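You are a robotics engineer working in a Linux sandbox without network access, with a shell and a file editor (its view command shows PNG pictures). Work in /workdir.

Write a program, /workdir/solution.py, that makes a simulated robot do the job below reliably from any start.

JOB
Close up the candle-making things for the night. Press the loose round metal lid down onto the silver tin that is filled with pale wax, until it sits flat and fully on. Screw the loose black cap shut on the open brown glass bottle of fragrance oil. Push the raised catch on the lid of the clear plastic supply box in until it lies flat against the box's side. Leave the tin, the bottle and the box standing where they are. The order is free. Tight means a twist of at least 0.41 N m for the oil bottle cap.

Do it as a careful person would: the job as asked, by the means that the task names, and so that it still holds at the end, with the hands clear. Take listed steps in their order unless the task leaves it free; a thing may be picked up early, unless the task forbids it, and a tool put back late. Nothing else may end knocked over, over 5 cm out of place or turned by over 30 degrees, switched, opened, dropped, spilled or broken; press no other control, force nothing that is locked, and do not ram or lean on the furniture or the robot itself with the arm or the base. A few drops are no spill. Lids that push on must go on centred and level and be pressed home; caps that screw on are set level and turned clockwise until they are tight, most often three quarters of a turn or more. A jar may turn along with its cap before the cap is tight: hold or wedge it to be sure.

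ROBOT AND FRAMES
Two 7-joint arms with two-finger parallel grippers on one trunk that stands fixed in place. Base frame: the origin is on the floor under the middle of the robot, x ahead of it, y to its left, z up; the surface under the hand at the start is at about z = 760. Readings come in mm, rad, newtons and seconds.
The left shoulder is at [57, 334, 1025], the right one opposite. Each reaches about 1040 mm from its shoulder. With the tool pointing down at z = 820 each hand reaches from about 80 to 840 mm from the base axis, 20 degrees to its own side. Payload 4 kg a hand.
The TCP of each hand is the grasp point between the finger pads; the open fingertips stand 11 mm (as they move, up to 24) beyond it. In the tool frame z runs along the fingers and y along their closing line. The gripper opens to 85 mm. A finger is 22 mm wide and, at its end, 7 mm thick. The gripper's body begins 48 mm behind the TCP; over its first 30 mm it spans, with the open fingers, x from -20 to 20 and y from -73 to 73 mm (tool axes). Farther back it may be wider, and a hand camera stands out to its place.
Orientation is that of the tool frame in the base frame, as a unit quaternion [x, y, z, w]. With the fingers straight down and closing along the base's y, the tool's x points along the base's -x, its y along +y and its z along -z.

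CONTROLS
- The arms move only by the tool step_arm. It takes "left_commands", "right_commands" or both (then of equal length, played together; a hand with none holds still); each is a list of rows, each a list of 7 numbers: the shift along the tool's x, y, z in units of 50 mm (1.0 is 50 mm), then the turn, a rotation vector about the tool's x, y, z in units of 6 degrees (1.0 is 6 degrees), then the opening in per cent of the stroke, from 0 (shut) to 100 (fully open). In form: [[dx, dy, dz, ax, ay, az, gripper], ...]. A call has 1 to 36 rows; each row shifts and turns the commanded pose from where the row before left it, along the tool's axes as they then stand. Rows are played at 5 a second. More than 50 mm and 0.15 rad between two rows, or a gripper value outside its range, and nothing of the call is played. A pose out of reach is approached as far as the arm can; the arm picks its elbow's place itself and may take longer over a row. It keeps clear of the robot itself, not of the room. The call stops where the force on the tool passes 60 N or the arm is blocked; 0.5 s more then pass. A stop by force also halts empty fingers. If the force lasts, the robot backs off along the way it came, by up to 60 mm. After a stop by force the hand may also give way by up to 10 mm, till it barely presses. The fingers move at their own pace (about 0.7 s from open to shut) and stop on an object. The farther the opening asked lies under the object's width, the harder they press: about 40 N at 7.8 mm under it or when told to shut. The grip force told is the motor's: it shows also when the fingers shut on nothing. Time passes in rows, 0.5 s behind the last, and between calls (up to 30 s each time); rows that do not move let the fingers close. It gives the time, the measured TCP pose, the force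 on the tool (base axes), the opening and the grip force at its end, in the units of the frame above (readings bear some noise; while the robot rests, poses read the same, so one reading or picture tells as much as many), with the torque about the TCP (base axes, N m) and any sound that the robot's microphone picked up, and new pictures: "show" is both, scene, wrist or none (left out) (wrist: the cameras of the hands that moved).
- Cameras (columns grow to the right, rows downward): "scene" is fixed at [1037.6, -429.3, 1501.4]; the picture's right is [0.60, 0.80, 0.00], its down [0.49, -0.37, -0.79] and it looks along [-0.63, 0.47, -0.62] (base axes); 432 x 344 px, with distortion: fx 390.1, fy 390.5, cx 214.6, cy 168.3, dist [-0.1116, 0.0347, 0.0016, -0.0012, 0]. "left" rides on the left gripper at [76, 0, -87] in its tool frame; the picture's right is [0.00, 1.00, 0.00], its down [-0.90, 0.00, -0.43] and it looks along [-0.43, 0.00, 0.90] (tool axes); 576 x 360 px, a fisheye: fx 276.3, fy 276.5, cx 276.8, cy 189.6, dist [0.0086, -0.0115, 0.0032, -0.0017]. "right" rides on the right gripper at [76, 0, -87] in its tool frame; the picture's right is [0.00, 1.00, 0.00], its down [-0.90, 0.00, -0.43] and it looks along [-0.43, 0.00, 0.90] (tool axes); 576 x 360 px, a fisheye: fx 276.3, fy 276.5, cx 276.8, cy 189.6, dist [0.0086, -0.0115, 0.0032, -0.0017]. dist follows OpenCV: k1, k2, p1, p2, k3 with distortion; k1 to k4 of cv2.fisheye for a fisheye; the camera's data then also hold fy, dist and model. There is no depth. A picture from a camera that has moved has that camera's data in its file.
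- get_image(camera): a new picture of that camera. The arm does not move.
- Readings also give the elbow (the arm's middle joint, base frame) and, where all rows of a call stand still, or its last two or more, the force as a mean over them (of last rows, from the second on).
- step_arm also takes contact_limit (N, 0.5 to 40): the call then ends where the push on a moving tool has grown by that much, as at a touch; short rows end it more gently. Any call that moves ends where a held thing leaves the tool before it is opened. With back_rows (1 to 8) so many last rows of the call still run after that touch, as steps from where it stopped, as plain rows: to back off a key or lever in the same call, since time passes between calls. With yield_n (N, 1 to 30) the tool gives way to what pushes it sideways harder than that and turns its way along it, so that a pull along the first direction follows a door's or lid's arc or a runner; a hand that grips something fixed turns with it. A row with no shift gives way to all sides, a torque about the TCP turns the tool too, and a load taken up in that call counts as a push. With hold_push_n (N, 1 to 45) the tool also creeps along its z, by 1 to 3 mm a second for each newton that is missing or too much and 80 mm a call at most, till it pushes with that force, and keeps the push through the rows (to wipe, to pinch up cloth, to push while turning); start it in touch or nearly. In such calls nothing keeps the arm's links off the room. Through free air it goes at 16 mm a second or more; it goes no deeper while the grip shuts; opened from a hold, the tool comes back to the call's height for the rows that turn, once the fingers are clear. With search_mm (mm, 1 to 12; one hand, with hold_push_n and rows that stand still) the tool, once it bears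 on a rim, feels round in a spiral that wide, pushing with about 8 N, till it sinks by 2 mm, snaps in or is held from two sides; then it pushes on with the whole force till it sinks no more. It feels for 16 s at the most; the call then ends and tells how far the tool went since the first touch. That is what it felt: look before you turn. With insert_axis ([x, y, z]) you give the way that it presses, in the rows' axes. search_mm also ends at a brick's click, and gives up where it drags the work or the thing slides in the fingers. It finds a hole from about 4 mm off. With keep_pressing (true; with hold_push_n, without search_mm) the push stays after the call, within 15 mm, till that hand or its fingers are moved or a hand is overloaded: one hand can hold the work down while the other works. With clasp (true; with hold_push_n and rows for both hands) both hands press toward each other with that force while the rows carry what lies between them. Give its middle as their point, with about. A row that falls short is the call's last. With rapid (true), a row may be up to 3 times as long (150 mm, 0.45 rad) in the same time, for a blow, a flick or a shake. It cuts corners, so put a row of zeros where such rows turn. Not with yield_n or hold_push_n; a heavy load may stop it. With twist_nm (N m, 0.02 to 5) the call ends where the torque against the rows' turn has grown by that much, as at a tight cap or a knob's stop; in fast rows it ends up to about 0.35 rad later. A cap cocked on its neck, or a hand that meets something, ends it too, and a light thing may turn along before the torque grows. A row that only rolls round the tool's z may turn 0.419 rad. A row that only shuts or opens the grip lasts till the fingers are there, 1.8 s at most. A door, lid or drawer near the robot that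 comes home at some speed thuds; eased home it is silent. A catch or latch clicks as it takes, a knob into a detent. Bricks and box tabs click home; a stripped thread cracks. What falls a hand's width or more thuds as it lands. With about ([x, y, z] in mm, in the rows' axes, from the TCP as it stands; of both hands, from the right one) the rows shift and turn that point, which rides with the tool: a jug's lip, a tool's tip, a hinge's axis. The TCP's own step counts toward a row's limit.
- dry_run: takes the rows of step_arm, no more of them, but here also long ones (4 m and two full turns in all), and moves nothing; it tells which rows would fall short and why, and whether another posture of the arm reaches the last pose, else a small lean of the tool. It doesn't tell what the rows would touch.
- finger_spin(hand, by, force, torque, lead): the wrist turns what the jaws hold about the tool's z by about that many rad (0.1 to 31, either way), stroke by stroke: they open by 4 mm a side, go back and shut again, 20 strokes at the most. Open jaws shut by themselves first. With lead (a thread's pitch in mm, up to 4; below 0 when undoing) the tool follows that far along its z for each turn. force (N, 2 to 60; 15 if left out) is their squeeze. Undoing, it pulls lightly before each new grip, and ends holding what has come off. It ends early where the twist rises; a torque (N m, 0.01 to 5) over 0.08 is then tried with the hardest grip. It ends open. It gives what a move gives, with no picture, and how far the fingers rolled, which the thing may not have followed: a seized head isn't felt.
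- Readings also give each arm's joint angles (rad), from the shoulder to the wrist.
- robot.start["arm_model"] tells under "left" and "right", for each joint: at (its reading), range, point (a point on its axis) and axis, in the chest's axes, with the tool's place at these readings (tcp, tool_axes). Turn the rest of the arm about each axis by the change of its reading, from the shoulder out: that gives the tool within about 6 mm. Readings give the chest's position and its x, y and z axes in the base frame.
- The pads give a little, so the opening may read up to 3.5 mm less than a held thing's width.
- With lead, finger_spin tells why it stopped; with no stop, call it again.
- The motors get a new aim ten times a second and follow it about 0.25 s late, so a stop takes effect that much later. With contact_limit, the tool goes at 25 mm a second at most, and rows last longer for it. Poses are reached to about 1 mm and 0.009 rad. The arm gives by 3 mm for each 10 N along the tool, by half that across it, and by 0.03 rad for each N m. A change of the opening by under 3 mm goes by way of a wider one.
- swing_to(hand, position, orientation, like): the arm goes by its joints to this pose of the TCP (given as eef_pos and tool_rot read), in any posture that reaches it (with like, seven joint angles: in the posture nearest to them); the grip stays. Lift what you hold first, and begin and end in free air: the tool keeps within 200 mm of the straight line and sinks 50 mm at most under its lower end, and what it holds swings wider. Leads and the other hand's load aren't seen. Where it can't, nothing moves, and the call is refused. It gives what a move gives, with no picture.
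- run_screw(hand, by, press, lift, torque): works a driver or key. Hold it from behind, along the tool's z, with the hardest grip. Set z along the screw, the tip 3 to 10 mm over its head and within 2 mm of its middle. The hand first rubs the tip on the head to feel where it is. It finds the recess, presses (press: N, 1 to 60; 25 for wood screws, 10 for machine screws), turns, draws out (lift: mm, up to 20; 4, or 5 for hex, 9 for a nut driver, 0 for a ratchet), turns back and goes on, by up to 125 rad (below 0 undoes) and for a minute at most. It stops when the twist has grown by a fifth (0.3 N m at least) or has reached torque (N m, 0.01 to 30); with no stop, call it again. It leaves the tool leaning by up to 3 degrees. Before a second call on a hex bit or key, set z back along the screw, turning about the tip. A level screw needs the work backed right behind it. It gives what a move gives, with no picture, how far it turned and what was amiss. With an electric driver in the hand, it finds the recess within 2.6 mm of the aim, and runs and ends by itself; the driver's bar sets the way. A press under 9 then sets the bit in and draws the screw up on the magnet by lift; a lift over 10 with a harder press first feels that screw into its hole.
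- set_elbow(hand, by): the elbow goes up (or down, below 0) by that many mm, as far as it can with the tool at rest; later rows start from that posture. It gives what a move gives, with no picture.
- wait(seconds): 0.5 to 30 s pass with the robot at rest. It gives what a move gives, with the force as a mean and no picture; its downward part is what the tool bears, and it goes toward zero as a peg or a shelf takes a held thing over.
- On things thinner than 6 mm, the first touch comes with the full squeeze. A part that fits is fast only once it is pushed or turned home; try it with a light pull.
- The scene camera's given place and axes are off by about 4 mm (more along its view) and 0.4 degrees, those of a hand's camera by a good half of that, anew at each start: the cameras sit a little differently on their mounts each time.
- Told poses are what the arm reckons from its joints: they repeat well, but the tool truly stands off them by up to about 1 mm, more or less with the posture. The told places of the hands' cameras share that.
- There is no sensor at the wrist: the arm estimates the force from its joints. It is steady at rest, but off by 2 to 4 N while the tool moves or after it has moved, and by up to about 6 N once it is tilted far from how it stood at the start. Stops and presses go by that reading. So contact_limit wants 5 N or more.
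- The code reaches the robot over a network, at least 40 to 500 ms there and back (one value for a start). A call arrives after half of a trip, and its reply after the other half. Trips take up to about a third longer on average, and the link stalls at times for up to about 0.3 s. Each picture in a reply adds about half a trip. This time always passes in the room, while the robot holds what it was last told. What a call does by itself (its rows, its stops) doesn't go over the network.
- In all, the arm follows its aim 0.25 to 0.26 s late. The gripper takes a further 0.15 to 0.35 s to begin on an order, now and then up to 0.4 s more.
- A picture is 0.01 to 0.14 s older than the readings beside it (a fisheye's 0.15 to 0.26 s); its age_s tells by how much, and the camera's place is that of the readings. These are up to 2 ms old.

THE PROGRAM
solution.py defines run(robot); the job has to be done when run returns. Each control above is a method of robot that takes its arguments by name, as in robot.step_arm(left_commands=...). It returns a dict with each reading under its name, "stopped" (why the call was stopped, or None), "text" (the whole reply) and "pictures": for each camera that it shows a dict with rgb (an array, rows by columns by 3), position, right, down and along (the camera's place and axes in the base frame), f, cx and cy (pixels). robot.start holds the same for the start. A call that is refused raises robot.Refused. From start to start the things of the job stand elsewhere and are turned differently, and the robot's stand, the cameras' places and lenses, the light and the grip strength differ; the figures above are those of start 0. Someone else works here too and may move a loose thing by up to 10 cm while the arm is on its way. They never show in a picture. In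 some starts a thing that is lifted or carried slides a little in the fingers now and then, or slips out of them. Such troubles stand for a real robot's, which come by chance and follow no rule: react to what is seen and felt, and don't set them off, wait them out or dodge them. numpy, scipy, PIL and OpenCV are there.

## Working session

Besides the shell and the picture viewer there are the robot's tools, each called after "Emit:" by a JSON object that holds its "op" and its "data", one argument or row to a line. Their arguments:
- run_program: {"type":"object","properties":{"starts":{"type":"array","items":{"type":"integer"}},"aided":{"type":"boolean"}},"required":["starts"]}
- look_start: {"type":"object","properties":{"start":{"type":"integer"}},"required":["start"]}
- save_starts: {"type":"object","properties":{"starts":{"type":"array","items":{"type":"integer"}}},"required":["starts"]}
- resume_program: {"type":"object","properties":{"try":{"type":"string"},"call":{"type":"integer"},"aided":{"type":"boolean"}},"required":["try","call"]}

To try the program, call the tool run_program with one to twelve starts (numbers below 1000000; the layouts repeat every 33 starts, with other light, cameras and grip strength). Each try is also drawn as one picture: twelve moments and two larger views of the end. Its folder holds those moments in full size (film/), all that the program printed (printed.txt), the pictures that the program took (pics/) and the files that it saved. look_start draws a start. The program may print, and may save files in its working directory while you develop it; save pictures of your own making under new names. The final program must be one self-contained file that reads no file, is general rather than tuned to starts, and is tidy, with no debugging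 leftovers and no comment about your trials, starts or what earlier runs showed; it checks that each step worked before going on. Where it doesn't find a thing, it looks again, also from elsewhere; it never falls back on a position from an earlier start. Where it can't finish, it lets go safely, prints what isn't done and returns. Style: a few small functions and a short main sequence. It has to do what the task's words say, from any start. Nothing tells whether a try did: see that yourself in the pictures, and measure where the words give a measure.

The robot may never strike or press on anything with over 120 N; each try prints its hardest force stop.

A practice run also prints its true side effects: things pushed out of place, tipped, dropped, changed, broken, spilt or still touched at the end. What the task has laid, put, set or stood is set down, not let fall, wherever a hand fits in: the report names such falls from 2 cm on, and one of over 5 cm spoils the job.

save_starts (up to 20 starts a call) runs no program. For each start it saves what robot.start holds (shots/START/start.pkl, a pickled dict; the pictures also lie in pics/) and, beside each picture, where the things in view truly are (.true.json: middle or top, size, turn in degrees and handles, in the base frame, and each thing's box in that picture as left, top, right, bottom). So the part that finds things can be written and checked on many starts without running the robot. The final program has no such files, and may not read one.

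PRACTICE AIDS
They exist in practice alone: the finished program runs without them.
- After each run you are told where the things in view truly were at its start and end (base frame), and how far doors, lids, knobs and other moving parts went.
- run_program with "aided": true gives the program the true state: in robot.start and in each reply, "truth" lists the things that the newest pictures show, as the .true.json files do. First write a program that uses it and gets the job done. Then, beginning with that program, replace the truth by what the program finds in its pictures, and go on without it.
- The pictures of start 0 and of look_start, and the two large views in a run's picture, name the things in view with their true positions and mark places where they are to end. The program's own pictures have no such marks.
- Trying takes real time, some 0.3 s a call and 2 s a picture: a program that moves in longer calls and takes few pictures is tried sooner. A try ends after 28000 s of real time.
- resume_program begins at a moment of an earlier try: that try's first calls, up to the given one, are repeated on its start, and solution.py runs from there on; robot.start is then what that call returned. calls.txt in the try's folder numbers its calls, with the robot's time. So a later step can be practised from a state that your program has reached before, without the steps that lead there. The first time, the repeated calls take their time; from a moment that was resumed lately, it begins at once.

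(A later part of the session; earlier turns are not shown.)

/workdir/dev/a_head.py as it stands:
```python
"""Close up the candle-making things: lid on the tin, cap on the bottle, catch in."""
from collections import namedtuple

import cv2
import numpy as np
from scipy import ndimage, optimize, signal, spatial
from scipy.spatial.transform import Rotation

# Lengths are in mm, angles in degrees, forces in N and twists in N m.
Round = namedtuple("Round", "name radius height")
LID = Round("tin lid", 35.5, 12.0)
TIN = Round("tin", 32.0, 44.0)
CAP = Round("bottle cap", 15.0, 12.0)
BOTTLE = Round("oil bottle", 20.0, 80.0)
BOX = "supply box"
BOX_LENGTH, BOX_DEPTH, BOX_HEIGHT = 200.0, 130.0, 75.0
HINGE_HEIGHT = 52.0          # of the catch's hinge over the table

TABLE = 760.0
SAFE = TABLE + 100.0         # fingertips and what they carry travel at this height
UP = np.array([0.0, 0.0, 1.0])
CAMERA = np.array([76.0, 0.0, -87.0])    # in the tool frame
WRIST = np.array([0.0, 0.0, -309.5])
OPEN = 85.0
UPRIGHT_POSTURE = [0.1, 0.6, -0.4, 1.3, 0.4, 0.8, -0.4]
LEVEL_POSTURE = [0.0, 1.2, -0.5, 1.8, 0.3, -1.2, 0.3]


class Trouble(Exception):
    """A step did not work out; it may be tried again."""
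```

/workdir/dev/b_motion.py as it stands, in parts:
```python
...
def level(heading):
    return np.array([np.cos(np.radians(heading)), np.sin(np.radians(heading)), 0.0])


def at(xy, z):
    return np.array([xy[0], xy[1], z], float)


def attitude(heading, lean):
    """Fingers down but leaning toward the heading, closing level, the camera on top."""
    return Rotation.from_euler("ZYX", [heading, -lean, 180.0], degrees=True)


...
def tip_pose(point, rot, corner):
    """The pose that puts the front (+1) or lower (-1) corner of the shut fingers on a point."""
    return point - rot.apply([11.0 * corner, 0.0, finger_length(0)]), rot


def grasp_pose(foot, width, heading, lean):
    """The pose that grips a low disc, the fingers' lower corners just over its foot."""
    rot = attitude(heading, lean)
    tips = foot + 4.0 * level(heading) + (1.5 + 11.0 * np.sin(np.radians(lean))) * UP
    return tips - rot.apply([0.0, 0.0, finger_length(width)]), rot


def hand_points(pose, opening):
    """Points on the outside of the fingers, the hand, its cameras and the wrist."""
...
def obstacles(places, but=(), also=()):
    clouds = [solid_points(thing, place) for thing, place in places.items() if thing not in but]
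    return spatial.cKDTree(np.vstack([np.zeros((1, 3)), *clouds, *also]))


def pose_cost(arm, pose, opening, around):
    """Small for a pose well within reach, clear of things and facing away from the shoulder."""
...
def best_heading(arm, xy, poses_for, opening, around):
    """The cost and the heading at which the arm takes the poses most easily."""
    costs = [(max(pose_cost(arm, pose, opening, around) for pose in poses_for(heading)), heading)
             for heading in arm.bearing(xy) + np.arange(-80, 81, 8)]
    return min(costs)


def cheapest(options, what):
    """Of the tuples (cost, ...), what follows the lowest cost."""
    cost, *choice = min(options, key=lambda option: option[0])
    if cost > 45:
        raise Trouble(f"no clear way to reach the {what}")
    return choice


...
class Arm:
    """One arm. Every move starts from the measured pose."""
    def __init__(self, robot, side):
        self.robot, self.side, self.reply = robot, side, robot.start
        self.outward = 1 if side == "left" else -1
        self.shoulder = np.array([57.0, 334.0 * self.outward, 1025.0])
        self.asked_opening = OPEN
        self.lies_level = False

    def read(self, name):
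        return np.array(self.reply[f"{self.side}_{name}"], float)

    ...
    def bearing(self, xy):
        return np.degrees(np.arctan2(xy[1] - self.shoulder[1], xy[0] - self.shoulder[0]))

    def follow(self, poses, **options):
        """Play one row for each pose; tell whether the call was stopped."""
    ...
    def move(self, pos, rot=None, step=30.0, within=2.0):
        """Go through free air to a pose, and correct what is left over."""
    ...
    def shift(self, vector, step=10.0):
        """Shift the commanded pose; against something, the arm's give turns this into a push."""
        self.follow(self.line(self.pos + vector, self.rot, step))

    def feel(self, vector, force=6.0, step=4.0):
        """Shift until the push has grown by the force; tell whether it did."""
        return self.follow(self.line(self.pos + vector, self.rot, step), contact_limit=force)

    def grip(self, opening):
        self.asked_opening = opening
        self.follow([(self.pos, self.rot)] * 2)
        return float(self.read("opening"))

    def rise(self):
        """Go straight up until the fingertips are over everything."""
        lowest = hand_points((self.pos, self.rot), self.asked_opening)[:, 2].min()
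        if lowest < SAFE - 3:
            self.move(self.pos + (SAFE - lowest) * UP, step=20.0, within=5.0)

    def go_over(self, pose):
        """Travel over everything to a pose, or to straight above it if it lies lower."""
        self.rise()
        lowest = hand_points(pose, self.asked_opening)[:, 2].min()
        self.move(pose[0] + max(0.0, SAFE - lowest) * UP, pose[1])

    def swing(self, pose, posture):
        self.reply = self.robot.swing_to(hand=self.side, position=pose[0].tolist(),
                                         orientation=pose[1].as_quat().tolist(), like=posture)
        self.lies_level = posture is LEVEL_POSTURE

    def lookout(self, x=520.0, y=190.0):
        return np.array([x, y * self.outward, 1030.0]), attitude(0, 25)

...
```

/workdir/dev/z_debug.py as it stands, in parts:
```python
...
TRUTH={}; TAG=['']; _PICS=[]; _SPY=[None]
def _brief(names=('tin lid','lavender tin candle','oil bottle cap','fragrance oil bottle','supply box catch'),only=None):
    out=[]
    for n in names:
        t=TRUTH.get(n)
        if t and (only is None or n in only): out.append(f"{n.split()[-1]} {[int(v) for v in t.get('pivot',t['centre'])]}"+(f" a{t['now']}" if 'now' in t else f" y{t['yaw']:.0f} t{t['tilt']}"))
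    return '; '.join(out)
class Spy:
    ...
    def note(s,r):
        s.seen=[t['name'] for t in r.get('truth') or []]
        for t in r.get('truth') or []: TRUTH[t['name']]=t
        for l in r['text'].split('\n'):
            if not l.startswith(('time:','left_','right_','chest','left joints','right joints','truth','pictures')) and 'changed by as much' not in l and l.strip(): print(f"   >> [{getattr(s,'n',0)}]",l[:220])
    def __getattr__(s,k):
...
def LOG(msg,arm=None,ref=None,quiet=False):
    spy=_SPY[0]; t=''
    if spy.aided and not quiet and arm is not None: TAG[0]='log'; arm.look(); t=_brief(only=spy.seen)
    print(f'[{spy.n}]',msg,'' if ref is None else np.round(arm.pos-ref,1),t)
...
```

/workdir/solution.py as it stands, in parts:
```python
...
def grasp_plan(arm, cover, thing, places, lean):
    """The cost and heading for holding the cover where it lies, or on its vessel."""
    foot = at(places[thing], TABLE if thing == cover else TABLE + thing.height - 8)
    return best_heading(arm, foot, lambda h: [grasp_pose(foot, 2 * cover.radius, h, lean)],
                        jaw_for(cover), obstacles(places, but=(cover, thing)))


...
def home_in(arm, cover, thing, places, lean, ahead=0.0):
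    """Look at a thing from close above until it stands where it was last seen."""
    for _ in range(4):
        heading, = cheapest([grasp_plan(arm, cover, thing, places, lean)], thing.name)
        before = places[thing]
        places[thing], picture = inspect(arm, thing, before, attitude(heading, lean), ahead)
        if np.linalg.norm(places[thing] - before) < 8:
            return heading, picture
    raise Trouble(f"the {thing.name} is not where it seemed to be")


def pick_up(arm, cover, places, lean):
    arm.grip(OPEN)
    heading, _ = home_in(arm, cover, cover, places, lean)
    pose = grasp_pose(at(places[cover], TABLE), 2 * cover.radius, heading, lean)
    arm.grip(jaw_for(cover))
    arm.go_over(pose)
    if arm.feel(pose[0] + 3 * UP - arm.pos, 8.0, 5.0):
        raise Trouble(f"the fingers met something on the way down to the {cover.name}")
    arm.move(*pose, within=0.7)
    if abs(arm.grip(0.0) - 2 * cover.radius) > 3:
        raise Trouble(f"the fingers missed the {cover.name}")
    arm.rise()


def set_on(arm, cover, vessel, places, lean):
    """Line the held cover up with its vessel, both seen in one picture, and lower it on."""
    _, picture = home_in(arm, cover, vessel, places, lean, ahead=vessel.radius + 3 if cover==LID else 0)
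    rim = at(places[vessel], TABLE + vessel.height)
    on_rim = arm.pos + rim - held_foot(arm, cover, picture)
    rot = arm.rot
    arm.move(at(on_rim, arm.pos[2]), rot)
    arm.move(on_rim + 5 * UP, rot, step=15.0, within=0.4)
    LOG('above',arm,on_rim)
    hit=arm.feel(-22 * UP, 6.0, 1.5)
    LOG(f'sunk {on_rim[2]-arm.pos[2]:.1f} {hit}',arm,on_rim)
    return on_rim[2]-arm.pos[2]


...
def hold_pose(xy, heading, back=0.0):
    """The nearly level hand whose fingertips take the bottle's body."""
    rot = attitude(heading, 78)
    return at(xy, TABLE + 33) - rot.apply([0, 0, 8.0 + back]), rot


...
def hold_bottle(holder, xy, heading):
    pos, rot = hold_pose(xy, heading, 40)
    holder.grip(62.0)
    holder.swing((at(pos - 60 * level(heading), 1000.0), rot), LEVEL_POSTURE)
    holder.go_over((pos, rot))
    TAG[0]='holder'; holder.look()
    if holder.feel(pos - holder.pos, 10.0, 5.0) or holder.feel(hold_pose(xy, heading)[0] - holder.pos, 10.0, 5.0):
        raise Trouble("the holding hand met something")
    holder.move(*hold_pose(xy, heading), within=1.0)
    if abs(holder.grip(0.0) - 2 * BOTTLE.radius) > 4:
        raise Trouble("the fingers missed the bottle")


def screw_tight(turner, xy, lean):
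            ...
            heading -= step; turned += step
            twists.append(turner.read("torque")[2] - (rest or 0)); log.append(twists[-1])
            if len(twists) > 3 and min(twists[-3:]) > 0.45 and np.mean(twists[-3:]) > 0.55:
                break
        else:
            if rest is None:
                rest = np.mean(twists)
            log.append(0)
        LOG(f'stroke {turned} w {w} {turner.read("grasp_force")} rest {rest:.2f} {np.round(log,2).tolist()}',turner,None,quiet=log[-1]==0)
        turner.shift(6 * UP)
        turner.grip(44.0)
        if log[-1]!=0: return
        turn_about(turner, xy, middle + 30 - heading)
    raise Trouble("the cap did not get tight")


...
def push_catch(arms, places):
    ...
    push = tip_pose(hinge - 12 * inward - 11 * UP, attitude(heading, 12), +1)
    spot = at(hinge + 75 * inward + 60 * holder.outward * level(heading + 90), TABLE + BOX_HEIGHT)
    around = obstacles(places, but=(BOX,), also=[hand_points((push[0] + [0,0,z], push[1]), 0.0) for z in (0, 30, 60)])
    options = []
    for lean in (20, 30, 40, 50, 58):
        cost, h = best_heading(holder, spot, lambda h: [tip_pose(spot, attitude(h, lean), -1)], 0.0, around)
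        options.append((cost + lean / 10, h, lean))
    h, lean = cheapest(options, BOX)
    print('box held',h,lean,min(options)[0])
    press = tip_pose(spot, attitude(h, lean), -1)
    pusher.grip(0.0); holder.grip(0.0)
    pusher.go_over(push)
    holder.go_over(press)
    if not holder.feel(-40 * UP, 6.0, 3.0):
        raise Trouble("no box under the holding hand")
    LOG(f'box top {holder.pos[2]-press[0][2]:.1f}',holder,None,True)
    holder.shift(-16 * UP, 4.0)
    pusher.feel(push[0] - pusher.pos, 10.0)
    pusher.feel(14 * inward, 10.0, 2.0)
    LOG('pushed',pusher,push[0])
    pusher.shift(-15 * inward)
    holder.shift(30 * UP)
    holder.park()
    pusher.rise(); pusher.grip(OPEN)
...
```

View /workdir/dev/v.png

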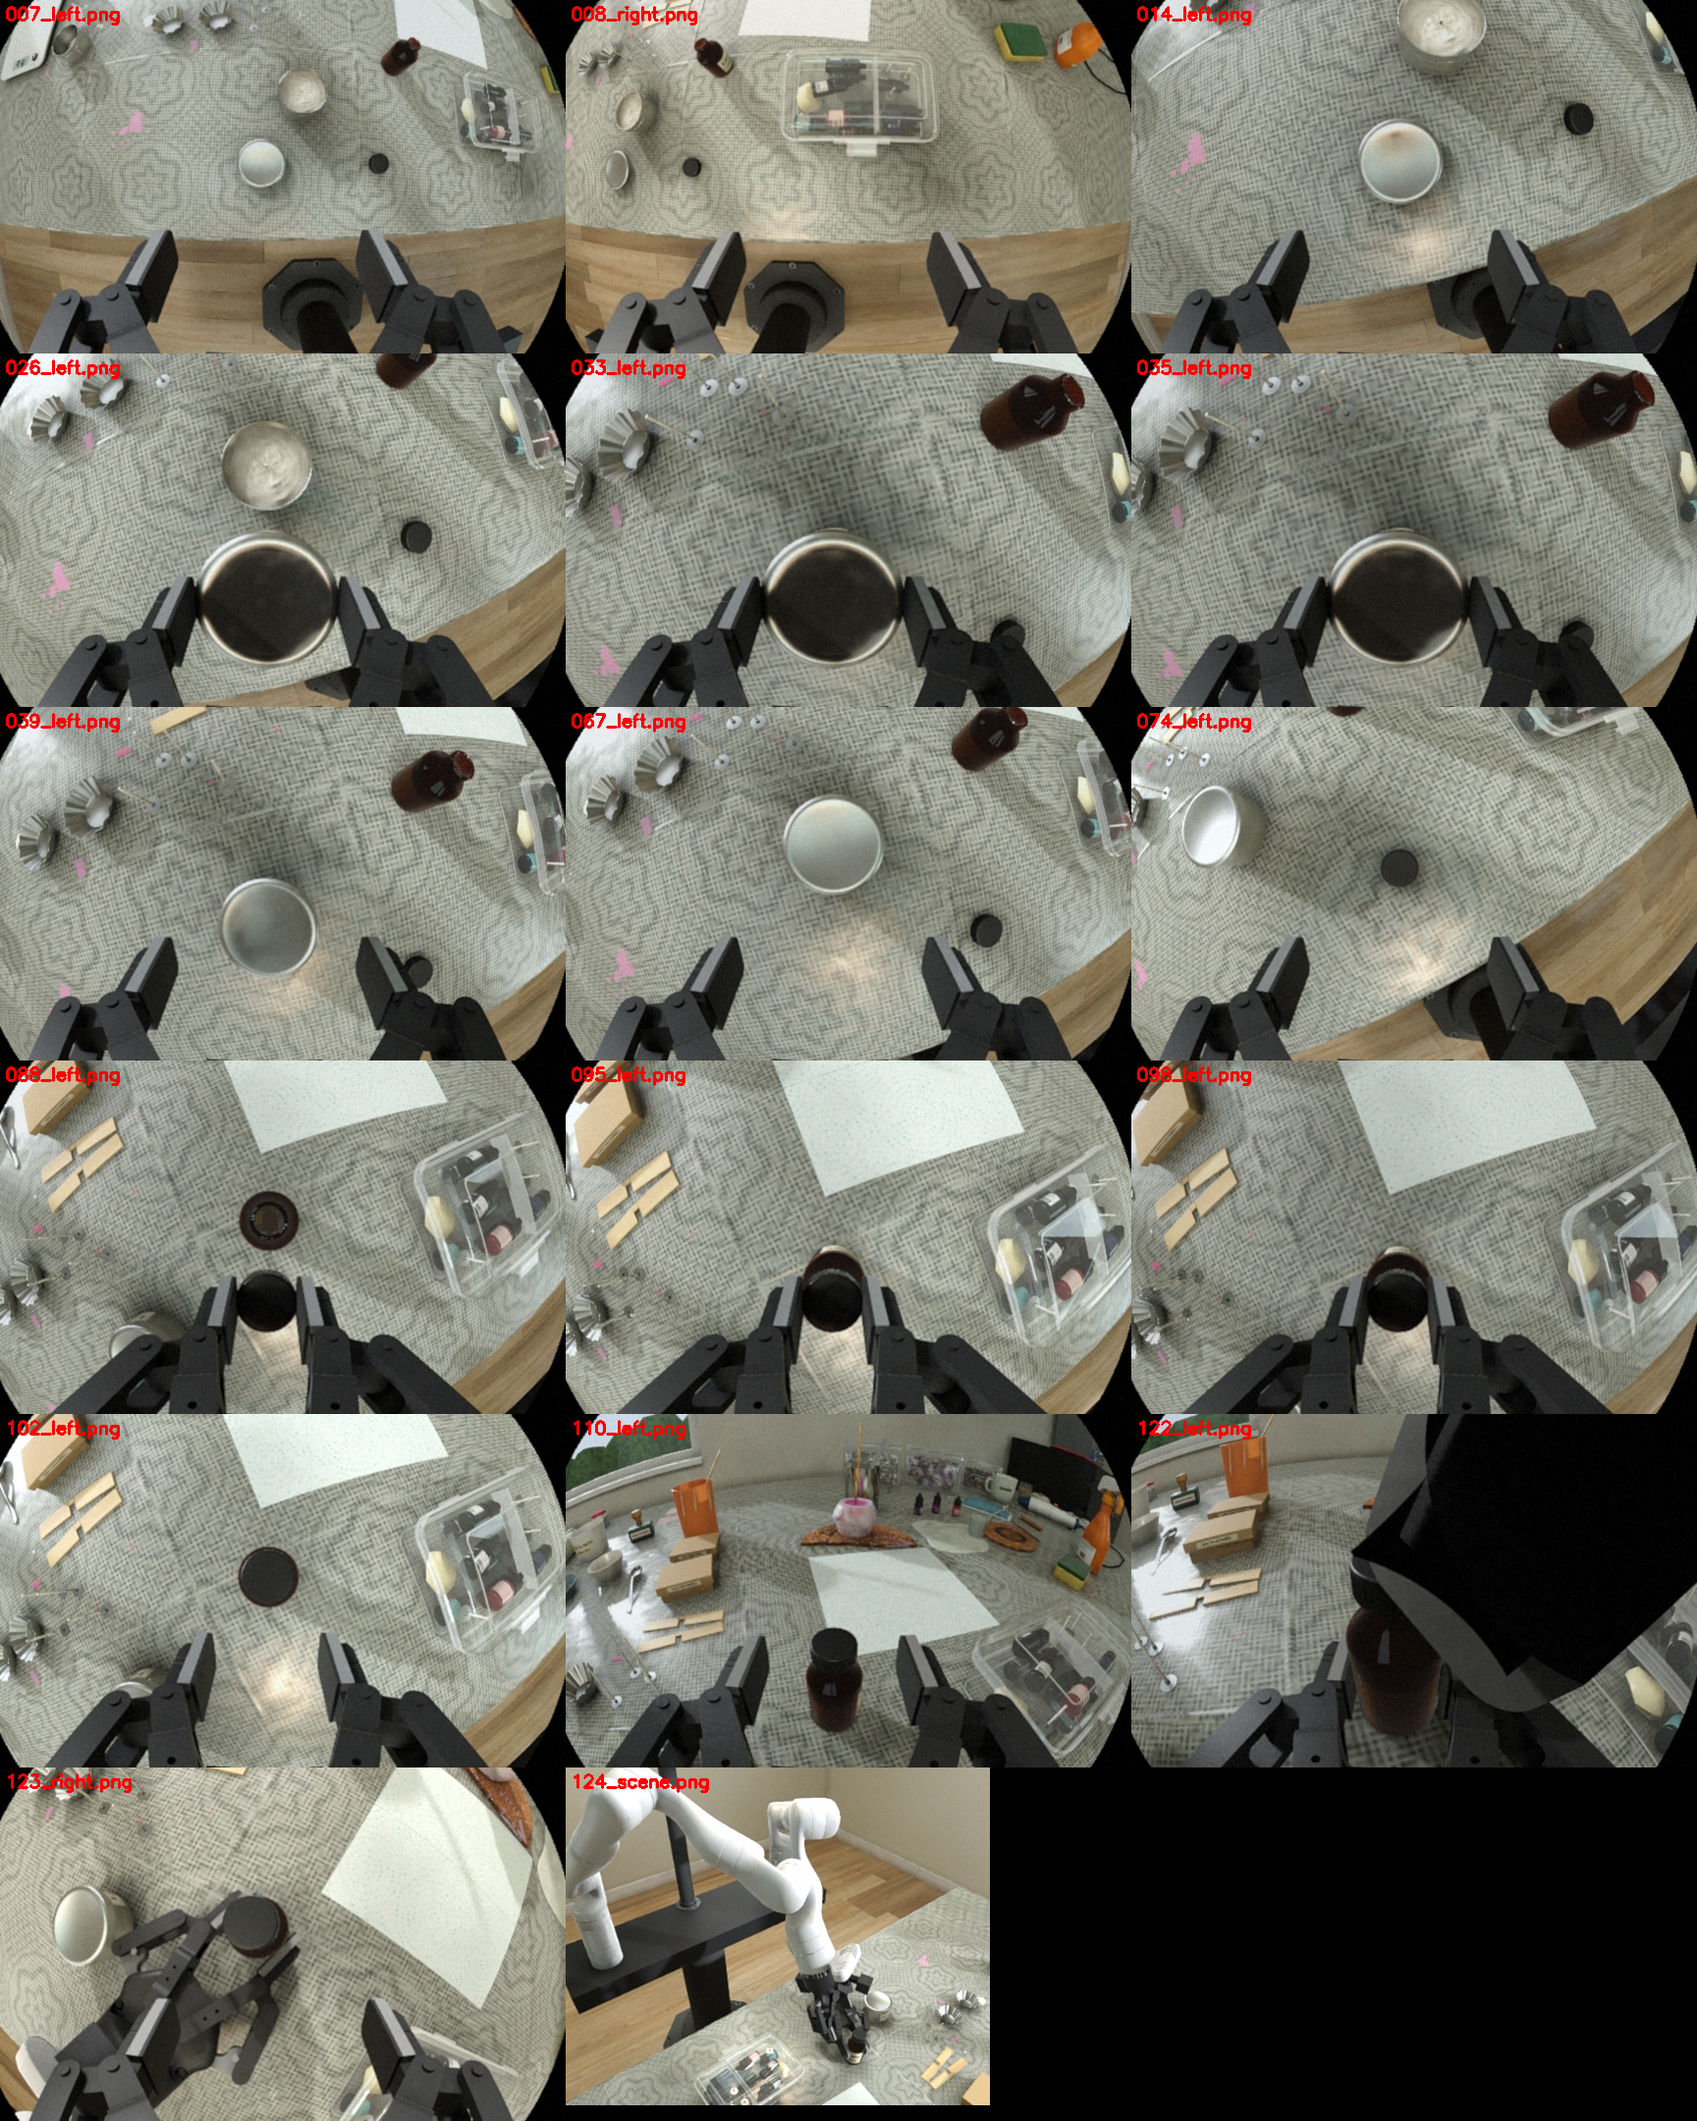

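```bash
cd /workdir; cat > dev/c_truth.py <<'EOF'
NAMES={LID:'tin lid',TIN:'lavender tin candle',CAP:'oil bottle cap',BOTTLE:'fragrance oil bottle',BOX:'supply box catch'}
def true_place(thing,z=False):
    t=TRUTH[NAMES[thing]]
    if thing==BOX: return np.array([*t['pivot'][:2],np.degrees(np.arctan2(t['axis'][1],t['axis'][0]))-90])
    return np.array(t['centre'][:3 if z else 2])
def survey(arms,attempt):
    for a in arms:
        for spot in LOOKOUTS[attempt%2]:
            a.move(*a.lookout(*spot),step=45.,within=5.); TAG[0]='survey'; a.look()
    print('survey',_brief())
    return {t:true_place(t) for t in NAMES if NAMES[t] in TRUTH and not (t in (LID,CAP) and true_place(t,True)[2]>790)}
def view_pose(xy,rot,ahead=0.):
    forward=np.cross(UP,rot.apply([0,1,0]))
    return at(xy,TABLE)-ahead*forward-rot.apply(CAMERA),rot
def spot_thing(arm,thing,place,tag=''):
    TAG[0]='inspect '+NAMES[thing]+(' held' if arm.asked_opening==0 else '')+tag
    p=arm.look()
    q=true_place(thing)
    if np.linalg.norm((q-place)[:2])>4: print('  MOVED',thing,place,q)
    if np.linalg.norm((q-place)[:2])>30: raise Trouble('moved')
    return q,p
def inspect(arm,thing,place,rot,ahead=0.,tag=''):
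    arm.go_over(view_pose(place,rot,ahead))
    return spot_thing(arm,thing,place,tag)
_ERR={}
def held_foot(arm,thing,picture):
    if thing not in _ERR:
        rng=np.random.default_rng(int(abs(arm.robot.start['left_eef_pos'][0]*1000+thing.radius*10)))
        e=level(rng.uniform(0,360))*rng.choice([0,1,2,3]); print('  injected',np.round(e,1)); _ERR[thing]=1
    else: e=0
    print('  held',np.round(arm.rot.inv().apply(true_place(thing,True)-arm.pos),1),'tilt',TRUTH[NAMES[thing]]['tilt'])
    return true_place(thing,True)-6*UP+e
def catch_is_flat(arm,place):
    inspect(arm,BOX,place,attitude(place[2],20),tag=' after')
    return TRUTH[NAMES[BOX]]['now']<3
EOF
cat > dev/d_tasks.py <<'EOF'


# ---------------------------------------------------------------- setting a cover on its vessel

def other(arms, arm):
    return arms[1] if arm is arms[0] else arms[0]


def need(places, thing):
    if thing not in places:
        raise Trouble(f"the {thing.name} was not found")
    return places[thing]


def jaw_for(cover):
    return min(OPEN, 2 * cover.radius + 20)


def grasp_plan(arm, cover, thing, places, lean):
    """The cost and heading for holding the cover where it lies, or on its vessel."""
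    foot = at(places[thing], TABLE if thing == cover else TABLE + thing.height - 8)
    return best_heading(arm, foot, lambda h: [grasp_pose(foot, 2 * cover.radius, h, lean)],
                        jaw_for(cover), obstacles(places, but=(cover, thing)))


def choose_carrier(arms, cover, vessel, places):
    options = [(max(grasp_plan(arm, cover, thing, places, lean)[0] for thing in (cover, vessel))
                + lean / 5, arm, lean) for arm in arms for lean in (20, 26, 32, 38)]
    return cheapest(options, cover)


def home_in(arm, cover, thing, places, lean, ahead=0.0):
    """Look at a thing from close above until it stands where it was last seen."""
    for _ in range(3):
        heading, = cheapest([grasp_plan(arm, cover, thing, places, lean)], thing)
        before = places[thing]
        places[thing], picture = inspect(arm, thing, before, attitude(heading, lean), ahead)
        if np.linalg.norm(places[thing] - before) < 8:
            return heading, picture
    raise Trouble(f"the {thing.name} is not where it seemed to be")


def pick_up(arm, cover, places, lean):
    heading, _ = home_in(arm, cover, cover, places, lean)
    pose = grasp_pose(at(places[cover], TABLE), 2 * cover.radius, heading, lean)
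    arm.grip(jaw_for(cover))
    arm.go_over(pose)
    if arm.feel(pose[0] + 3 * UP - arm.pos, 8.0, 5.0):
        raise Trouble(f"the fingers met something on the way down to the {cover.name}")
    arm.move(*pose, within=1.0)
    if abs(arm.grip(0.0) - 2 * cover.radius) > 3:
        raise Trouble(f"the fingers missed the {cover.name}")
    arm.taken_from = pose
    LOG('gripped', arm, pose[0])  #D
    arm.rise()


def set_on(arm, cover, vessel, places, lean, force):
    """Line the held cover up with its vessel, both seen in one picture, and lower it on."""
    for _ in range(3):
        _, picture = home_in(arm, cover, vessel, places, lean, ahead=35.0 if cover == LID else 0.0)
        rim = at(places[vessel], TABLE + vessel.height)
        on_rim, rot = arm.pos + rim - held_foot(arm, cover, picture), arm.rot
        arm.move(at(on_rim, arm.pos[2]), rot)
        arm.move(on_rim + 5 * UP, rot, step=15.0, within=0.6)
        LOG('above', arm, on_rim)  #D
        touched = arm.feel(-(15 + force) * UP, force, 1.5)
        sunk = on_rim[2] - arm.pos[2]
        LOG(f'sunk {sunk:.1f} {touched}', arm, on_rim)  #D
        if touched and 3 < sunk < 14:
            arm.let_go()
            del places[cover]
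            return
        arm.rise()
    raise Trouble(f"the {cover.name} would not go on the {vessel.name}")


def put_on(arms, cover, vessel, places, force):
    arm, lean = choose_carrier(arms, cover, vessel, places)
    print(cover.name, 'by', arm.side, lean)  #D
    pick_up(arm, cover, places, lean)
    set_on(arm, cover, vessel, places, lean, force)
    LOG('laid', arm)  #D


# ---------------------------------------------------------------- the tin

def choose_presser(arms, point, around):
    options = []
    for arm in arms:
        for lean in (8, 14, 20, 26, 32):
            cost, heading = best_heading(arm, point, lambda h: [tip_pose(point, attitude(h, lean), -1)],
                                         0.0, around)
            options.append((cost + lean / 4, arm, heading, lean))
    return cheapest(options, TIN)


def press_lid(arm, xy, heading, lean):
    """Press in the middle, then all round; give how high the lid stands at each spot."""
    middle, heights = at(xy, TABLE + TIN.height + 4), []
    spots = [0 * UP] + [19 * level(heading + turn) for turn in (180, 90, 270, 0)]
    arm.grip(0.0)
    arm.go_over(tip_pose(middle, attitude(heading, lean), -1))
    for spot, force in zip(spots, (25.0, 15.0, 15.0, 15.0, 15.0)):
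        pos, rot = tip_pose(middle + spot, attitude(heading, lean), -1)
        arm.move(pos + 14 * UP, rot)
        arm.feel(-(20 + force) * UP, force, 3.0)
        heights.append(arm.pos[2] - pos[2])
        arm.shift(12 * UP)
    arm.let_go()
    return np.array(heights)


def close_tin(arms, places):
    need(places, TIN)
    if LID in places:
        put_on(arms, LID, TIN, places, force=18.0)
    arm, heading, lean = choose_presser(arms, at(places[TIN], TABLE + TIN.height),
                                        obstacles(places, but=(TIN,)))
    other(arms, arm).park()
    xy, _ = inspect(arm, LID, places[TIN], attitude(heading, 20), tag=' on')
    heights = press_lid(arm, xy, heading, lean)
    print('heights', arm.side, lean, np.round(heights, 1))  #D
    inspect(arm, LID, xy, attitude(heading, 20), tag=' pressed'); print(_brief())  #D
    if np.abs(heights).max() > 3 or np.ptp(heights[1:]) > 2:
        raise Trouble("the lid does not sit flat and fully on")


# ---------------------------------------------------------------- the bottle

def hold_pose(xy, heading, back=0.0):
    """The nearly level hand whose fingertips take the bottle's body."""
    rot = attitude(heading, 78)
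    return at(xy, TABLE + 33) - rot.apply([0, 0, 8.0 + back]), rot


def turn_pose(xy, heading, lean):
    return grasp_pose(at(xy, TABLE + BOTTLE.height - 10), 2 * CAP.radius, heading, lean)


def choose_holder(arms, places):
    xy, around, options = places[BOTTLE], obstacles(places, but=(BOTTLE,)), []
    for holder in arms:
        cost, heading = best_heading(holder, xy, lambda h: [hold_pose(xy, h), hold_pose(xy, h, 40)],
                                     62.0, around)
        turner = other(arms, holder)
        middle = turner.bearing(xy)
        crowded = max(0, 40 - holder.outward * (middle - heading)) / 3
        for lean in (10, 16, 22, 28, 34, 40):
            effort = max(pose_cost(turner, turn_pose(xy, middle + turn, lean), 44.0, around)
                         for turn in (-30, 30))
            options.append((cost + effort + crowded + lean / 5, holder, heading, lean))
    return cheapest(options, BOTTLE)


def hold_bottle(holder, xy, heading):
    pos, rot = hold_pose(xy, heading, 40)
    holder.grip(62.0)
    holder.swing((at(pos - 60 * level(heading), 1000.0), rot), LEVEL_POSTURE)
    holder.go_over((pos, rot))
    seen, _ = spot_thing(holder, BOTTLE, xy, ' side')
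    if np.linalg.norm(seen - xy) > 6:
        raise Trouble("the bottle has been moved")
    if (holder.feel(pos - holder.pos, 10.0, 5.0)
            or holder.feel(hold_pose(xy, heading)[0] - holder.pos, 10.0, 5.0)):
        raise Trouble("the holding hand met something")
    holder.move(*hold_pose(xy, heading), within=1.0)
    if abs(holder.grip(0.0) - 2 * BOTTLE.radius) > 4:
        raise Trouble("the fingers missed the bottle")


def turn_about(arm, xy, angle):
    """Turn the hand about the upright axis through xy; give the twist that it then feels."""
    axis, count = at(xy, 0.0), int(np.ceil(abs(angle) / 5.0))
    turns = [Rotation.from_euler("z", angle * k / count, degrees=True) for k in range(1, count + 1)]
    if arm.follow([(axis + turn.apply(arm.pos - axis), turn * arm.rot) for turn in turns]):
        raise Trouble(f"the turning hand was stopped: {arm.reply['stopped']}")
    return arm.read("torque")[2]


def stroke(turner, xy, idle, twists):
    """Turn the gripped cap on by 60 degrees; tell whether it has become tight."""
    left = 60
    while left > 0:
        step = 5 if max(twists[-2:]) > 0.18 else 10
        twists.append(turn_about(turner, xy, -step) - idle)
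        left -= step
        if np.mean(twists[-3:]) > 0.56 and min(twists[-3:]) > 0.45:
            return True
    return False


def screw_tight(turner, xy, lean):
    pose = turn_pose(xy, turner.bearing(xy) + 30, lean)
    turner.grip(44.0)
    turner.go_over(pose)
    if turner.feel(pose[0] - turner.pos, 8.0, 4.0):
        raise Trouble("the fingers met something on the way down to the cap")
    idle = np.mean([turn_about(turner, xy, -10) for _ in range(6)])
    twists = [0.0, 0.0]
    for _ in range(12):
        turn_about(turner, xy, 60)
        turner.move(*pose, within=1.0)
        if abs(turner.grip(0.0) - 2 * CAP.radius) > 3:
            raise Trouble("the fingers missed the cap")
        n, w, f = len(twists), turner.read('opening'), turner.read('grasp_force')  #D
        turner.shift(-6 * UP)
        tight = stroke(turner, xy, idle, twists)
        LOG(f'stroke w {w} f {f} idle {idle:.2f} z {turner.pos[2]-pose[0][2]:.1f} {np.round(twists[n:],2).tolist()}', turner, None, quiet=not tight)  #D
        turner.shift(6 * UP)
        turner.grip(44.0)
        if tight:
            return
    raise Trouble("the cap did not get tight")


def close_bottle(arms, places):
    need(places, BOTTLE)
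    if CAP in places:
        put_on(arms, CAP, BOTTLE, places, force=6.0)
    holder, heading, lean = choose_holder(arms, places)
    print('hold by', holder.side, round(heading), lean)  #D
    turner = other(arms, holder)
    holder.park()
    xy, _ = inspect(turner, BOTTLE, places[BOTTLE], attitude(turner.bearing(places[BOTTLE]), 20), tag=' on')
    turner.park()
    hold_bottle(holder, xy, heading)
    screw_tight(turner, xy, lean)
    turner.park()


# ---------------------------------------------------------------- the box

def steadying_pose(holder, places, push):
    """Where the shut fingers bear on the box's lid, clear of the hand that pushes."""
    heading = places[BOX][2]
    spot = at(places[BOX], TABLE + BOX.height) + 75 * level(heading) + 60 * holder.outward * level(heading + 90)
    pusher = [hand_points((push[0] + rise * UP, push[1]), 0.0) for rise in (0, 30, 60)]
    around, options = obstacles(places, but=(BOX,), also=pusher), []
    for lean in (20, 30, 40, 50, 58):
        cost, heading = best_heading(holder, spot, lambda h: [tip_pose(spot, attitude(h, lean), -1)],
                                     0.0, around)
        options.append((cost + lean / 10, heading, lean))
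    print('box held', holder.side, np.round(min(options), 1))  #D
    return tip_pose(spot, attitude(*cheapest(options, BOX)), -1)


def close_box(arms, places):
    xy = need(places, BOX)[:2]
    pusher = min(arms, key=lambda arm: np.linalg.norm(xy - arm.shoulder[:2]))
    holder = other(arms, pusher)
    places[BOX], _ = inspect(pusher, BOX, places[BOX], attitude(places[BOX][2], 20))
    hinge, inward = at(places[BOX], TABLE + HINGE_HEIGHT), level(places[BOX][2])
    push = tip_pose(hinge - 12 * inward - 11 * UP, attitude(places[BOX][2], 12), +1)
    press = steadying_pose(holder, places, push)
    for arm, pose in ((pusher, push), (holder, press)):
        arm.grip(0.0)
        arm.go_over(pose)
    if not holder.feel(press[0] - 12 * UP - holder.pos, 6.0, 3.0):
        raise Trouble("no box under the steadying hand")
    LOG(f'box top {holder.pos[2]-press[0][2]:.1f}', holder, None, True)  #D
    holder.shift(-14 * UP, 4.0)
    pusher.feel(push[0] - pusher.pos, 10.0)
    LOG('down', pusher, push[0], True)  #D
    pusher.feel(14 * inward, 8.0, 2.0)
    LOG('pushed', pusher, push[0])  #D
    pusher.shift(-15 * inward)
    holder.park()
    pusher.let_go()
    if not catch_is_flat(pusher, places[BOX]):
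        raise Trouble("the catch does not lie flat")


# ---------------------------------------------------------------- main sequence

def clear_hands(arms):
    """Lay down what is carried, let go of all else and draw back, the upper hand first."""
    for arm in sorted(arms, key=lambda arm: arm.lies_level):
        if arm.taken_from and arm.read("opening") > 10:
            arm.go_over(arm.taken_from)
            arm.feel(arm.taken_from[0] - arm.pos, 6.0)
        arm.park()


def run(robot):
    arms = [Arm(robot, "left"), Arm(robot, "right")]
    for arm in arms:
        arm.swing(arm.lookout(*PARKED), UPRIGHT_POSTURE)
    jobs = {"pressing the lid on the tin": close_tin,
            "screwing the cap on the bottle": close_bottle,
            "pushing in the box's catch": close_box}
    for attempt in range(3):
        for name, job in list(jobs.items()):
            try:
                job(arms, survey(arms, attempt))
                del jobs[name]
            except (Trouble, robot.Refused) as trouble:
                print(f"Trouble with {name}: {trouble}")
            clear_hands(arms)
    for name in jobs:
        print(f"Not done: {name}")
EOF
python3 - <<'EOF'
import re
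h=open('/workdir/dev/a_head.py').read()
h=h.replace('''BOX = "supply box"
BOX_LENGTH, BOX_DEPTH, BOX_HEIGHT = 200.0, 130.0, 75.0
''','''BOX = namedtuple("Box", "name length depth height")("supply box", 200.0, 130.0, 75.0)
''')
h=h.replace('''OPEN = 85.0
''','''OPEN = 85.0
PARKED = (480.0, 320.0)
LOOKOUTS = [[(590.0, 70.0), PARKED], [(450.0, 120.0), (640.0, 260.0), PARKED]]
''')
open('/workdir/dev/a_head.py','w').write(h)
m=open('/workdir/dev/b_motion.py').read()
m=m.replace('BOX_DEPTH','BOX.depth').replace('BOX_LENGTH','BOX.length').replace('BOX_HEIGHT','BOX.height')
m=m.replace('def cheapest(options, what):','def cheapest(options, thing):').replace('reach the {what}','reach the {thing.name}')
m=m.replace('''        self.lies_level = False

''','''        self.lies_level = False
        self.taken_from = None      # the pose at which it picked up what it carries

''',1)
i=m.index('    def lookout(')
m=m[:i]+'''    def lookout(self, x, y):
        return np.array([x, y * self.outward, 1030.0]), attitude(0, 32)

    def let_go(self):
        """Open the fingers a little, draw clear and open them fully."""
        if self.read("opening") > 10:
            self.grip(min(OPEN, max(self.asked_opening, self.read("opening") + 20)))
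        self.taken_from = None
        if self.lies_level:
            self.move(self.pos - self.rot.apply([0, 0, 40.0]), step=10.0, within=5.0)
        self.rise()
        self.grip(OPEN)

    def park(self):
        """Let go and draw back high up to the arm's own side."""
        pose = self.lookout(*PARKED)
        if np.linalg.norm(self.pos - pose[0]) < 6 and self.asked_opening == OPEN:
            return
        self.let_go()
        if self.lies_level:
            self.move(at(self.pos, 1000.0), within=5.0)
            self.swing(pose, UPRIGHT_POSTURE)
        else:
            self.move(at(self.pos, max(self.pos[2], 950.0)), within=5.0)
            self.move(*pose, step=45.0, within=5.0)

    def look(self):
        return self.robot.get_image(camera=self.side)["pictures"][self.side]
'''
m=m.replace('''        self.asked_opening = opening
        self.follow([(self.pos, self.rot)] * 2)
''','''        if opening != self.asked_opening:
            self.asked_opening = opening
            self.follow([(self.pos, self.rot)] * 2)
''')
open('/workdir/dev/b_motion.py','w').write(m)
z=open('/workdir/dev/z_debug.py').read()
z=z.replace("('time:','left_'","('taken','time:','left_'")
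open('/workdir/dev/z_debug.py','w').write(z)
EOF
cat > dev/build.sh <<'EOF'
#!/bin/bash
# usage: build.sh truth | debug | final
cd /workdir/dev
case $1 in
 truth) cat a_head.py b_motion.py c_truth.py d_tasks.py z_debug.py > ../solution.py;;
 debug) cat a_head.py b_motion.py c_vision.py d_tasks.py z_debug.py > ../solution.py;;
 final) cat a_head.py b_motion.py c_vision.py d_tasks.py | grep -v '#D$' > ../solution.py;;
esac
python3 -m py_compile ../solution.py && wc -l ../solution.py
EOF
chmod +x dev/build.sh; dev/build.sh truth
```

```text
622 ../solution.py
```

Emit:
{"op": "run_program", "data": {
  "starts": [0,1],
  "aided": true
}}

```text
start 0: the program ran to its end; ended at 349 s after 234 calls; force stops 0; side effects: none; picture: runs/012_start0/film.png
truly, at the start (base frame, mm): lavender tin candle middle [673.0, 145.0, 782.0], turned 113.0 degrees; fragrance oil bottle middle [741.0, -8.0, 800.0], turned 19.0 degrees; supply box catch middle [598.0, -220.0, 813.0], turned to 80.0 degrees (shut 0.0, open 80.0); dye bottle middle [638.0, -272.0, 805.0], turned -176.0 degrees; dye bottle cap middle [639.0, -289.0, 805.0], turned -176.0 degrees; supply box lid middle [669.0, -220.0, 829.0], turned to -0.0 degrees (shut 0.0, open 115.0); dye bottle cap middle [637.0, -217.0, 805.0], turned -178.0 degrees; dye bottle middle [637.0, -200.0, 805.0], turned -178.0 degrees; long tealight wick middle [672.0, -260.0, 810.0], turned -90.0 degrees; dye bottle middle [629.0, -277.0, 774.0], turned 3.0 degrees; dye bottle cap middle [630.0, -294.0, 774.0], turned 3.0 degrees; dye bottle cap middle [627.0, -233.0, 774.0], turned -178.0 degrees; long tealight wick middle [638.0, -148.0, 810.0], turned -90.0 degrees; dye bottle middle [627.0, -216.0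, 774.0], turned -178.0 degrees; lift-out tray middle [670.0, -220.0, 804.0], turned -90.0 degrees; dye bottle cap middle [682.0, -198.0, 805.0], turned 12.0 degrees
truly, at the end (base frame, mm): lavender tin candle middle [674.0, 144.0, 782.0], turned 116.0 degrees; fragrance oil bottle middle [740.0, -10.0, 800.0], turned 20.0 degrees; supply box catch middle [608.0, -222.0, 804.0], turned to -0.0 degrees (shut 0.0, open 80.0); dye bottle cap middle [643.0, -290.0, 805.0], turned -175.0 degrees; dye bottle middle [642.0, -273.0, 805.0], turned -175.0 degrees; dye bottle cap middle [641.0, -218.0, 805.0], turned -177.0 degrees; supply box lid middle [673.0, -221.0, 829.0], turned to -0.0 degrees (shut 0.0, open 115.0); dye bottle cap middle [635.0, -295.0, 774.0], turned 4.0 degrees; dye bottle middle [633.0, -278.0, 774.0], turned 4.0 degrees; dye bottle middle [640.0, -201.0, 805.0], turned -177.0 degrees; long tealight wick middle [677.0, -261.0, 810.0], turned -89.0 degrees; dye bottle cap middle [631.0, -234.0, 774.0], turned -177.0 degrees; dye bottle cap middle [662.0, -299.0, 774.0], turned 3.0 degrees; dye bottle middle [661.0, -282.0, 774.0], turned 3.0 degrees; dye bottle middle [631.0, -217.0, 774.0], turned -177.0 degrees; lift-out tray middle [674.0, -221.0, 804.0], turned -89.0 degrees
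truly, parts that move: supply box catch turns from 0 (shut) to 80 (open) degrees: 80 at the start, -0 to 80 on the way, -0 at the end; supply box lid turns from 0 (shut) to 115 (open) degrees: -0 at the start, -0 to -0 on the way, -0 at the end
, -220, 812] a80.0
heights left 8 [-0.8 -0.9 -0.9 -0.8 -0.6]
lid [674, 144, 800] y-92 t0; candle [674, 144, 782] y116 t0; cap [580, 30, 766] y-90 t0; bottle [741, -8, 800] y19 t0; catch [606, -220, 812] a80.0
survey lid [674, 144, 800] y-92 t0; candle [674, 144, 782] y116 t0; cap [580, 30, 766] y-90 t0; bottle [741, -8, 800] y19 t0; catch [606, -220, 812] a80.0
bottle cap by left 20
[73] gripped [-0.2  0.2  0.3] lid [674, 144, 800] y-92 t0; candle [674, 144, 782] y116 t0; cap [580, 30, 766] y-90 t0; bottle [741, -8, 800] y19 t0; catch [606, -220, 812] a80.0
  injected [-0.1  1.   0. ]
  held [-2.9 -0.2 21. ] tilt 1
[80] above [0.1 0.5 5.2] lid [674, 144, 800] y-92 t0; candle [674, 144, 782] y116 t0; cap [741, -9, 851] y-86 t1; bottle [741, -8, 800] y19 t0; catch [606, -220, 812] a80.0
[82] sunk 5.8 True [-0.3 -0.6 -5.8] lid [674, 144, 800] y-92 t0; candle [674, 144, 782] y116 t0; cap [741, -10, 840] y-86 t0; bottle [741, -10, 800] y19 t0; catch [606, -220, 812] a80.0
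[86] laid  lid [674, 144, 800] y-92 t0; candle [674, 144, 782] y116 t0; cap [740, -10, 840] y-86 t0; bottle [740, -10, 800] y19 t0; catch [606, -220, 812] a80.0
hold by left -11 22
[119] stroke w 29.7 f 39.9 idle -0.04 z -0.6 [0.17, 0.08, -0.01, -0.04, 0.12, 0.03]  
[131] stroke w 29.7 f 39.7 idle -0.04 z 0.1 [0.02, -0.03, 0.06, -0.0, 0.02, 0.16]  
[143] stroke w 29.7 f 39.9 idle -0.04 z -0.3 [0.06, 0.05, -0.1, 0.01, 0.17, 0.1]  
[155] stroke w 29.7 f 39.3 idle -0.04 z -0.2 [0.05, 0.02, -0.12, 0.02, 0.13, -0.05]  
[169] stroke w 29.7 f 40.1 idle -0.04 z -0.2 [0.03, 0.15, 0.18, 0.16, 0.19, 0.18, 0.09]  
[184] stroke w 29.7 f 39.9 idle -0.04 z -1.2 [-0.11, 0.11, 0.18, 0.27, 0.34, 0.54, 0.69, 0.79]  lid [674, 144, 800] y-92 t0; candle [674, 144, 782] y116 t0; cap [741, -10, 837] y-81 t0; bottle [741, -10, 800] y19 t0; catch [606, -220, 812] a80.0
survey lid [674, 144, 800] y-92 t0; candle [674, 144, 782] y116 t0; cap [740, -10, 837] y-78 t0; bottle [740, -10, 800] y20 t0; catch [606, -220, 812] a80.0
box held left [  4.4 -54.4  40. ]
[213] box top 0.4  
[215] down [-0.5  0.7  0. ] 
[217] pushed [9.9 0.3 0.2] candle [674, 144, 782] y116 t0; bottle [740, -10, 800] y20 t0; catch [610, -222, 812] a-0.0
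  MOVED Box(name='supply box', length=200.0, depth=130.0, height=75.0) [ 606. -220.    0.] [ 6.10000000e+02 -2.22000000e+02  5.72938698e-01]
END lid [674, 144, 800] y-92 t0; candle [674, 144, 782] y116 t0; cap [740, -10, 837] y-78 t0; bottle [740, -10, 800] y20 t0; catch [610, -222, 812] a-0.0 t 348.5

start 1: the program ran to its end; ended at 406 s after 260 calls; force stops 0; side effects: none; picture: runs/012_start1/film.png
truly, at the start (base frame, mm): lavender tin candle middle [782.0, 227.0, 782.0], turned -119.0 degrees; fragrance oil bottle middle [737.0, 42.0, 800.0], turned -115.0 degrees; supply box catch middle [698.0, -220.0, 813.0], turned to 80.0 degrees (shut 0.0, open 80.0); dye bottle middle [737.0, -200.0, 805.0], turned -178.0 degrees; dye bottle cap middle [737.0, -217.0, 805.0], turned -178.0 degrees; long tealight wick middle [738.0, -148.0, 810.0], turned -90.0 degrees; dye bottle middle [738.0, -272.0, 805.0], turned -176.0 degrees; supply box lid middle [769.0, -220.0, 829.0], turned to -0.0 degrees (shut 0.0, open 115.0); dye bottle cap middle [739.0, -289.0, 805.0], turned -176.0 degrees; dye bottle middle [727.0, -216.0, 774.0], turned -178.0 degrees; dye bottle cap middle [727.0, -233.0, 774.0], turned -178.0 degrees; dye bottle cap middle [734.0, -172.0, 774.0], turned 172.0 degrees; dye bottle middle [729.0, -277.0, 774.0], turned 3.0 degrees; dye bottle middle [737.0, -155.0, 774.0], turned 172.0 degrees; dye bottle cap middle [730.0, -294.0, 774.0], turned 3.0 degrees; dye bottle middle [779.0, -181.0, 805.0], turned 12.0 degrees
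truly, at the end (base frame, mm): lavender tin candle middle [784.0, 227.0, 782.0], turned -116.0 degrees; fragrance oil bottle middle [737.0, 42.0, 800.0], turned -116.0 degrees; supply box catch middle [708.0, -221.0, 804.0], turned to -0.0 degrees (shut 0.0, open 80.0); dye bottle cap middle [743.0, -290.0, 805.0], turned -175.0 degrees; dye bottle middle [742.0, -272.0, 805.0], turned -175.0 degrees; dye bottle cap middle [741.0, -218.0, 805.0], turned -177.0 degrees; dye bottle cap middle [734.0, -295.0, 774.0], turned 4.0 degrees; dye bottle middle [733.0, -278.0, 774.0], turned 4.0 degrees; dye bottle middle [740.0, -200.0, 805.0], turned -177.0 degrees; dye bottle cap middle [731.0, -234.0, 774.0], turned -177.0 degrees; supply box lid middle [773.0, -221.0, 829.0], turned to -0.0 degrees (shut 0.0, open 115.0); dye bottle middle [730.0, -217.0, 774.0], turned -177.0 degrees; long tealight wick middle [776.0, -261.0, 810.0], turned -89.0 degrees; dye bottle cap middle [762.0, -298.0, 774.0], turned 3.0 degrees; dye bottle middle [761.0, -281.0, 774.0], turned 3.0 degrees; long tealight wick middle [741.0, -149.0, 810.0], turned -89.0 degrees
truly, parts that move: supply box catch turns from 0 (shut) to 80 (open) degrees: 80 at the start, -0 to 80 on the way, -0 at the end; supply box lid turns from 0 (shut) to 115 (open) degrees: -0 at the start, -0 to -0 on the way, -0 at the end
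80, 30, 766] y-90 t0; bottle [737, 42, 800] y-115 t0; catch [706, -220, 812] a80.0
  injected [-2.2  2.   0. ]
  held [-3.6  0.8 21.2] tilt 0
[92] above [ 0.1 -0.1  5.1] lid [784, 227, 800] y-84 t0; candle [784, 227, 782] y-116 t0; cap [739, 40, 850] y-103 t0; bottle [737, 42, 800] y-115 t0; catch [706, -220, 812] a80.0
[94] sunk -0.4 True [-0.1  0.   0.4] lid [784, 227, 800] y-84 t0; candle [784, 227, 782] y-116 t0; cap [740, 40, 846] y-103 t0; bottle [737, 42, 800] y-115 t0; catch [706, -220, 812] a80.0
  held [-2.7  0.7 21.3] tilt 0
[100] above [0.2 0.3 5.4] lid [784, 227, 800] y-84 t0; candle [784, 227, 782] y-116 t0; cap [737, 43, 851] y-103 t0; bottle [737, 42, 800] y-115 t0; catch [706, -220, 812] a80.0
[102] sunk 5.7 True [ 0.4  0.1 -5.7] lid [784, 227, 800] y-84 t0; candle [784, 227, 782] y-116 t0; cap [737, 43, 840] y-103 t0; bottle [737, 43, 800] y-115 t0; catch [706, -220, 812] a80.0
[106] laid  lid [784, 227, 800] y-84 t0; candle [784, 227, 782] y-116 t0; cap [737, 43, 840] y-103 t0; bottle [737, 43, 800] y-115 t0; catch [706, -220, 812] a80.0
hold by right 29 16
[137] stroke w 29.5 f 30.4 idle 0.00 z -0.3 [0.07, 0.15, 0.05, -0.09, -0.02, 0.02]  
[150] stroke w 29.5 f 30.9 idle 0.00 z -0.3 [0.02, 0.03, -0.01, -0.06, -0.11, -0.16]  
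[163] stroke w 29.2 f 30.9 idle 0.00 z -0.6 [-0.24, -0.11, -0.07, -0.11, -0.09, -0.03]  
[175] stroke w 29.5 f 30.5 idle 0.00 z -1.0 [0.06, -0.03, 0.02, -0.02, 0.01, -0.11]  
[188] stroke w 29.5 f 30.9 idle 0.00 z -0.5 [-0.08, -0.09, -0.02, 0.13, -0.02, 0.01]  
[201] stroke w 29.2 f 30.4 idle 0.00 z -1.0 [-0.07, -0.1, -0.1, -0.07, 0.23, 0.44, 0.58]  
[210] stroke w 29.2 f 30.5 idle 0.00 z -0.1 [0.71, 0.68]  lid [784, 227, 800] y-84 t0; candle [784, 227, 782] y-116 t0; cap [737, 42, 837] y-102 t0; bottle [737, 42, 800] y-117 t0; catch [706, -220, 812] a80.0
survey lid [784, 227, 800] y-84 t0; candle [784, 227, 782] y-116 t0; cap [737, 42, 837] y-100 t0; bottle [737, 42, 800] y-116 t0; catch [706, -220, 812] a80.0
box held left [  5.7 -58.3  50. ]
[241] box top -1.2  
[243] down [-0.6 -0.1  0.1] 
[245] pushed [12.1 -1.   0.7] candle [784, 227, 782] y-116 t0; bottle [737, 42, 800] y-116 t0; catch [710, -221, 812] a-0.0
  MOVED Box(name='supply box', length=200.0, depth=130.0, height=75.0) [ 706. -220.    0.] [ 7.10000000e+02 -2.21000000e+02  5.72938698e-01]
END lid [784, 227, 800] y-84 t0; candle [784, 227, 782] y-116 t0; cap [737, 42, 837] y-100 t0; bottle [737, 42, 800] y-116 t0; catch [710, -221, 812] a-0.0 t 405.4
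```

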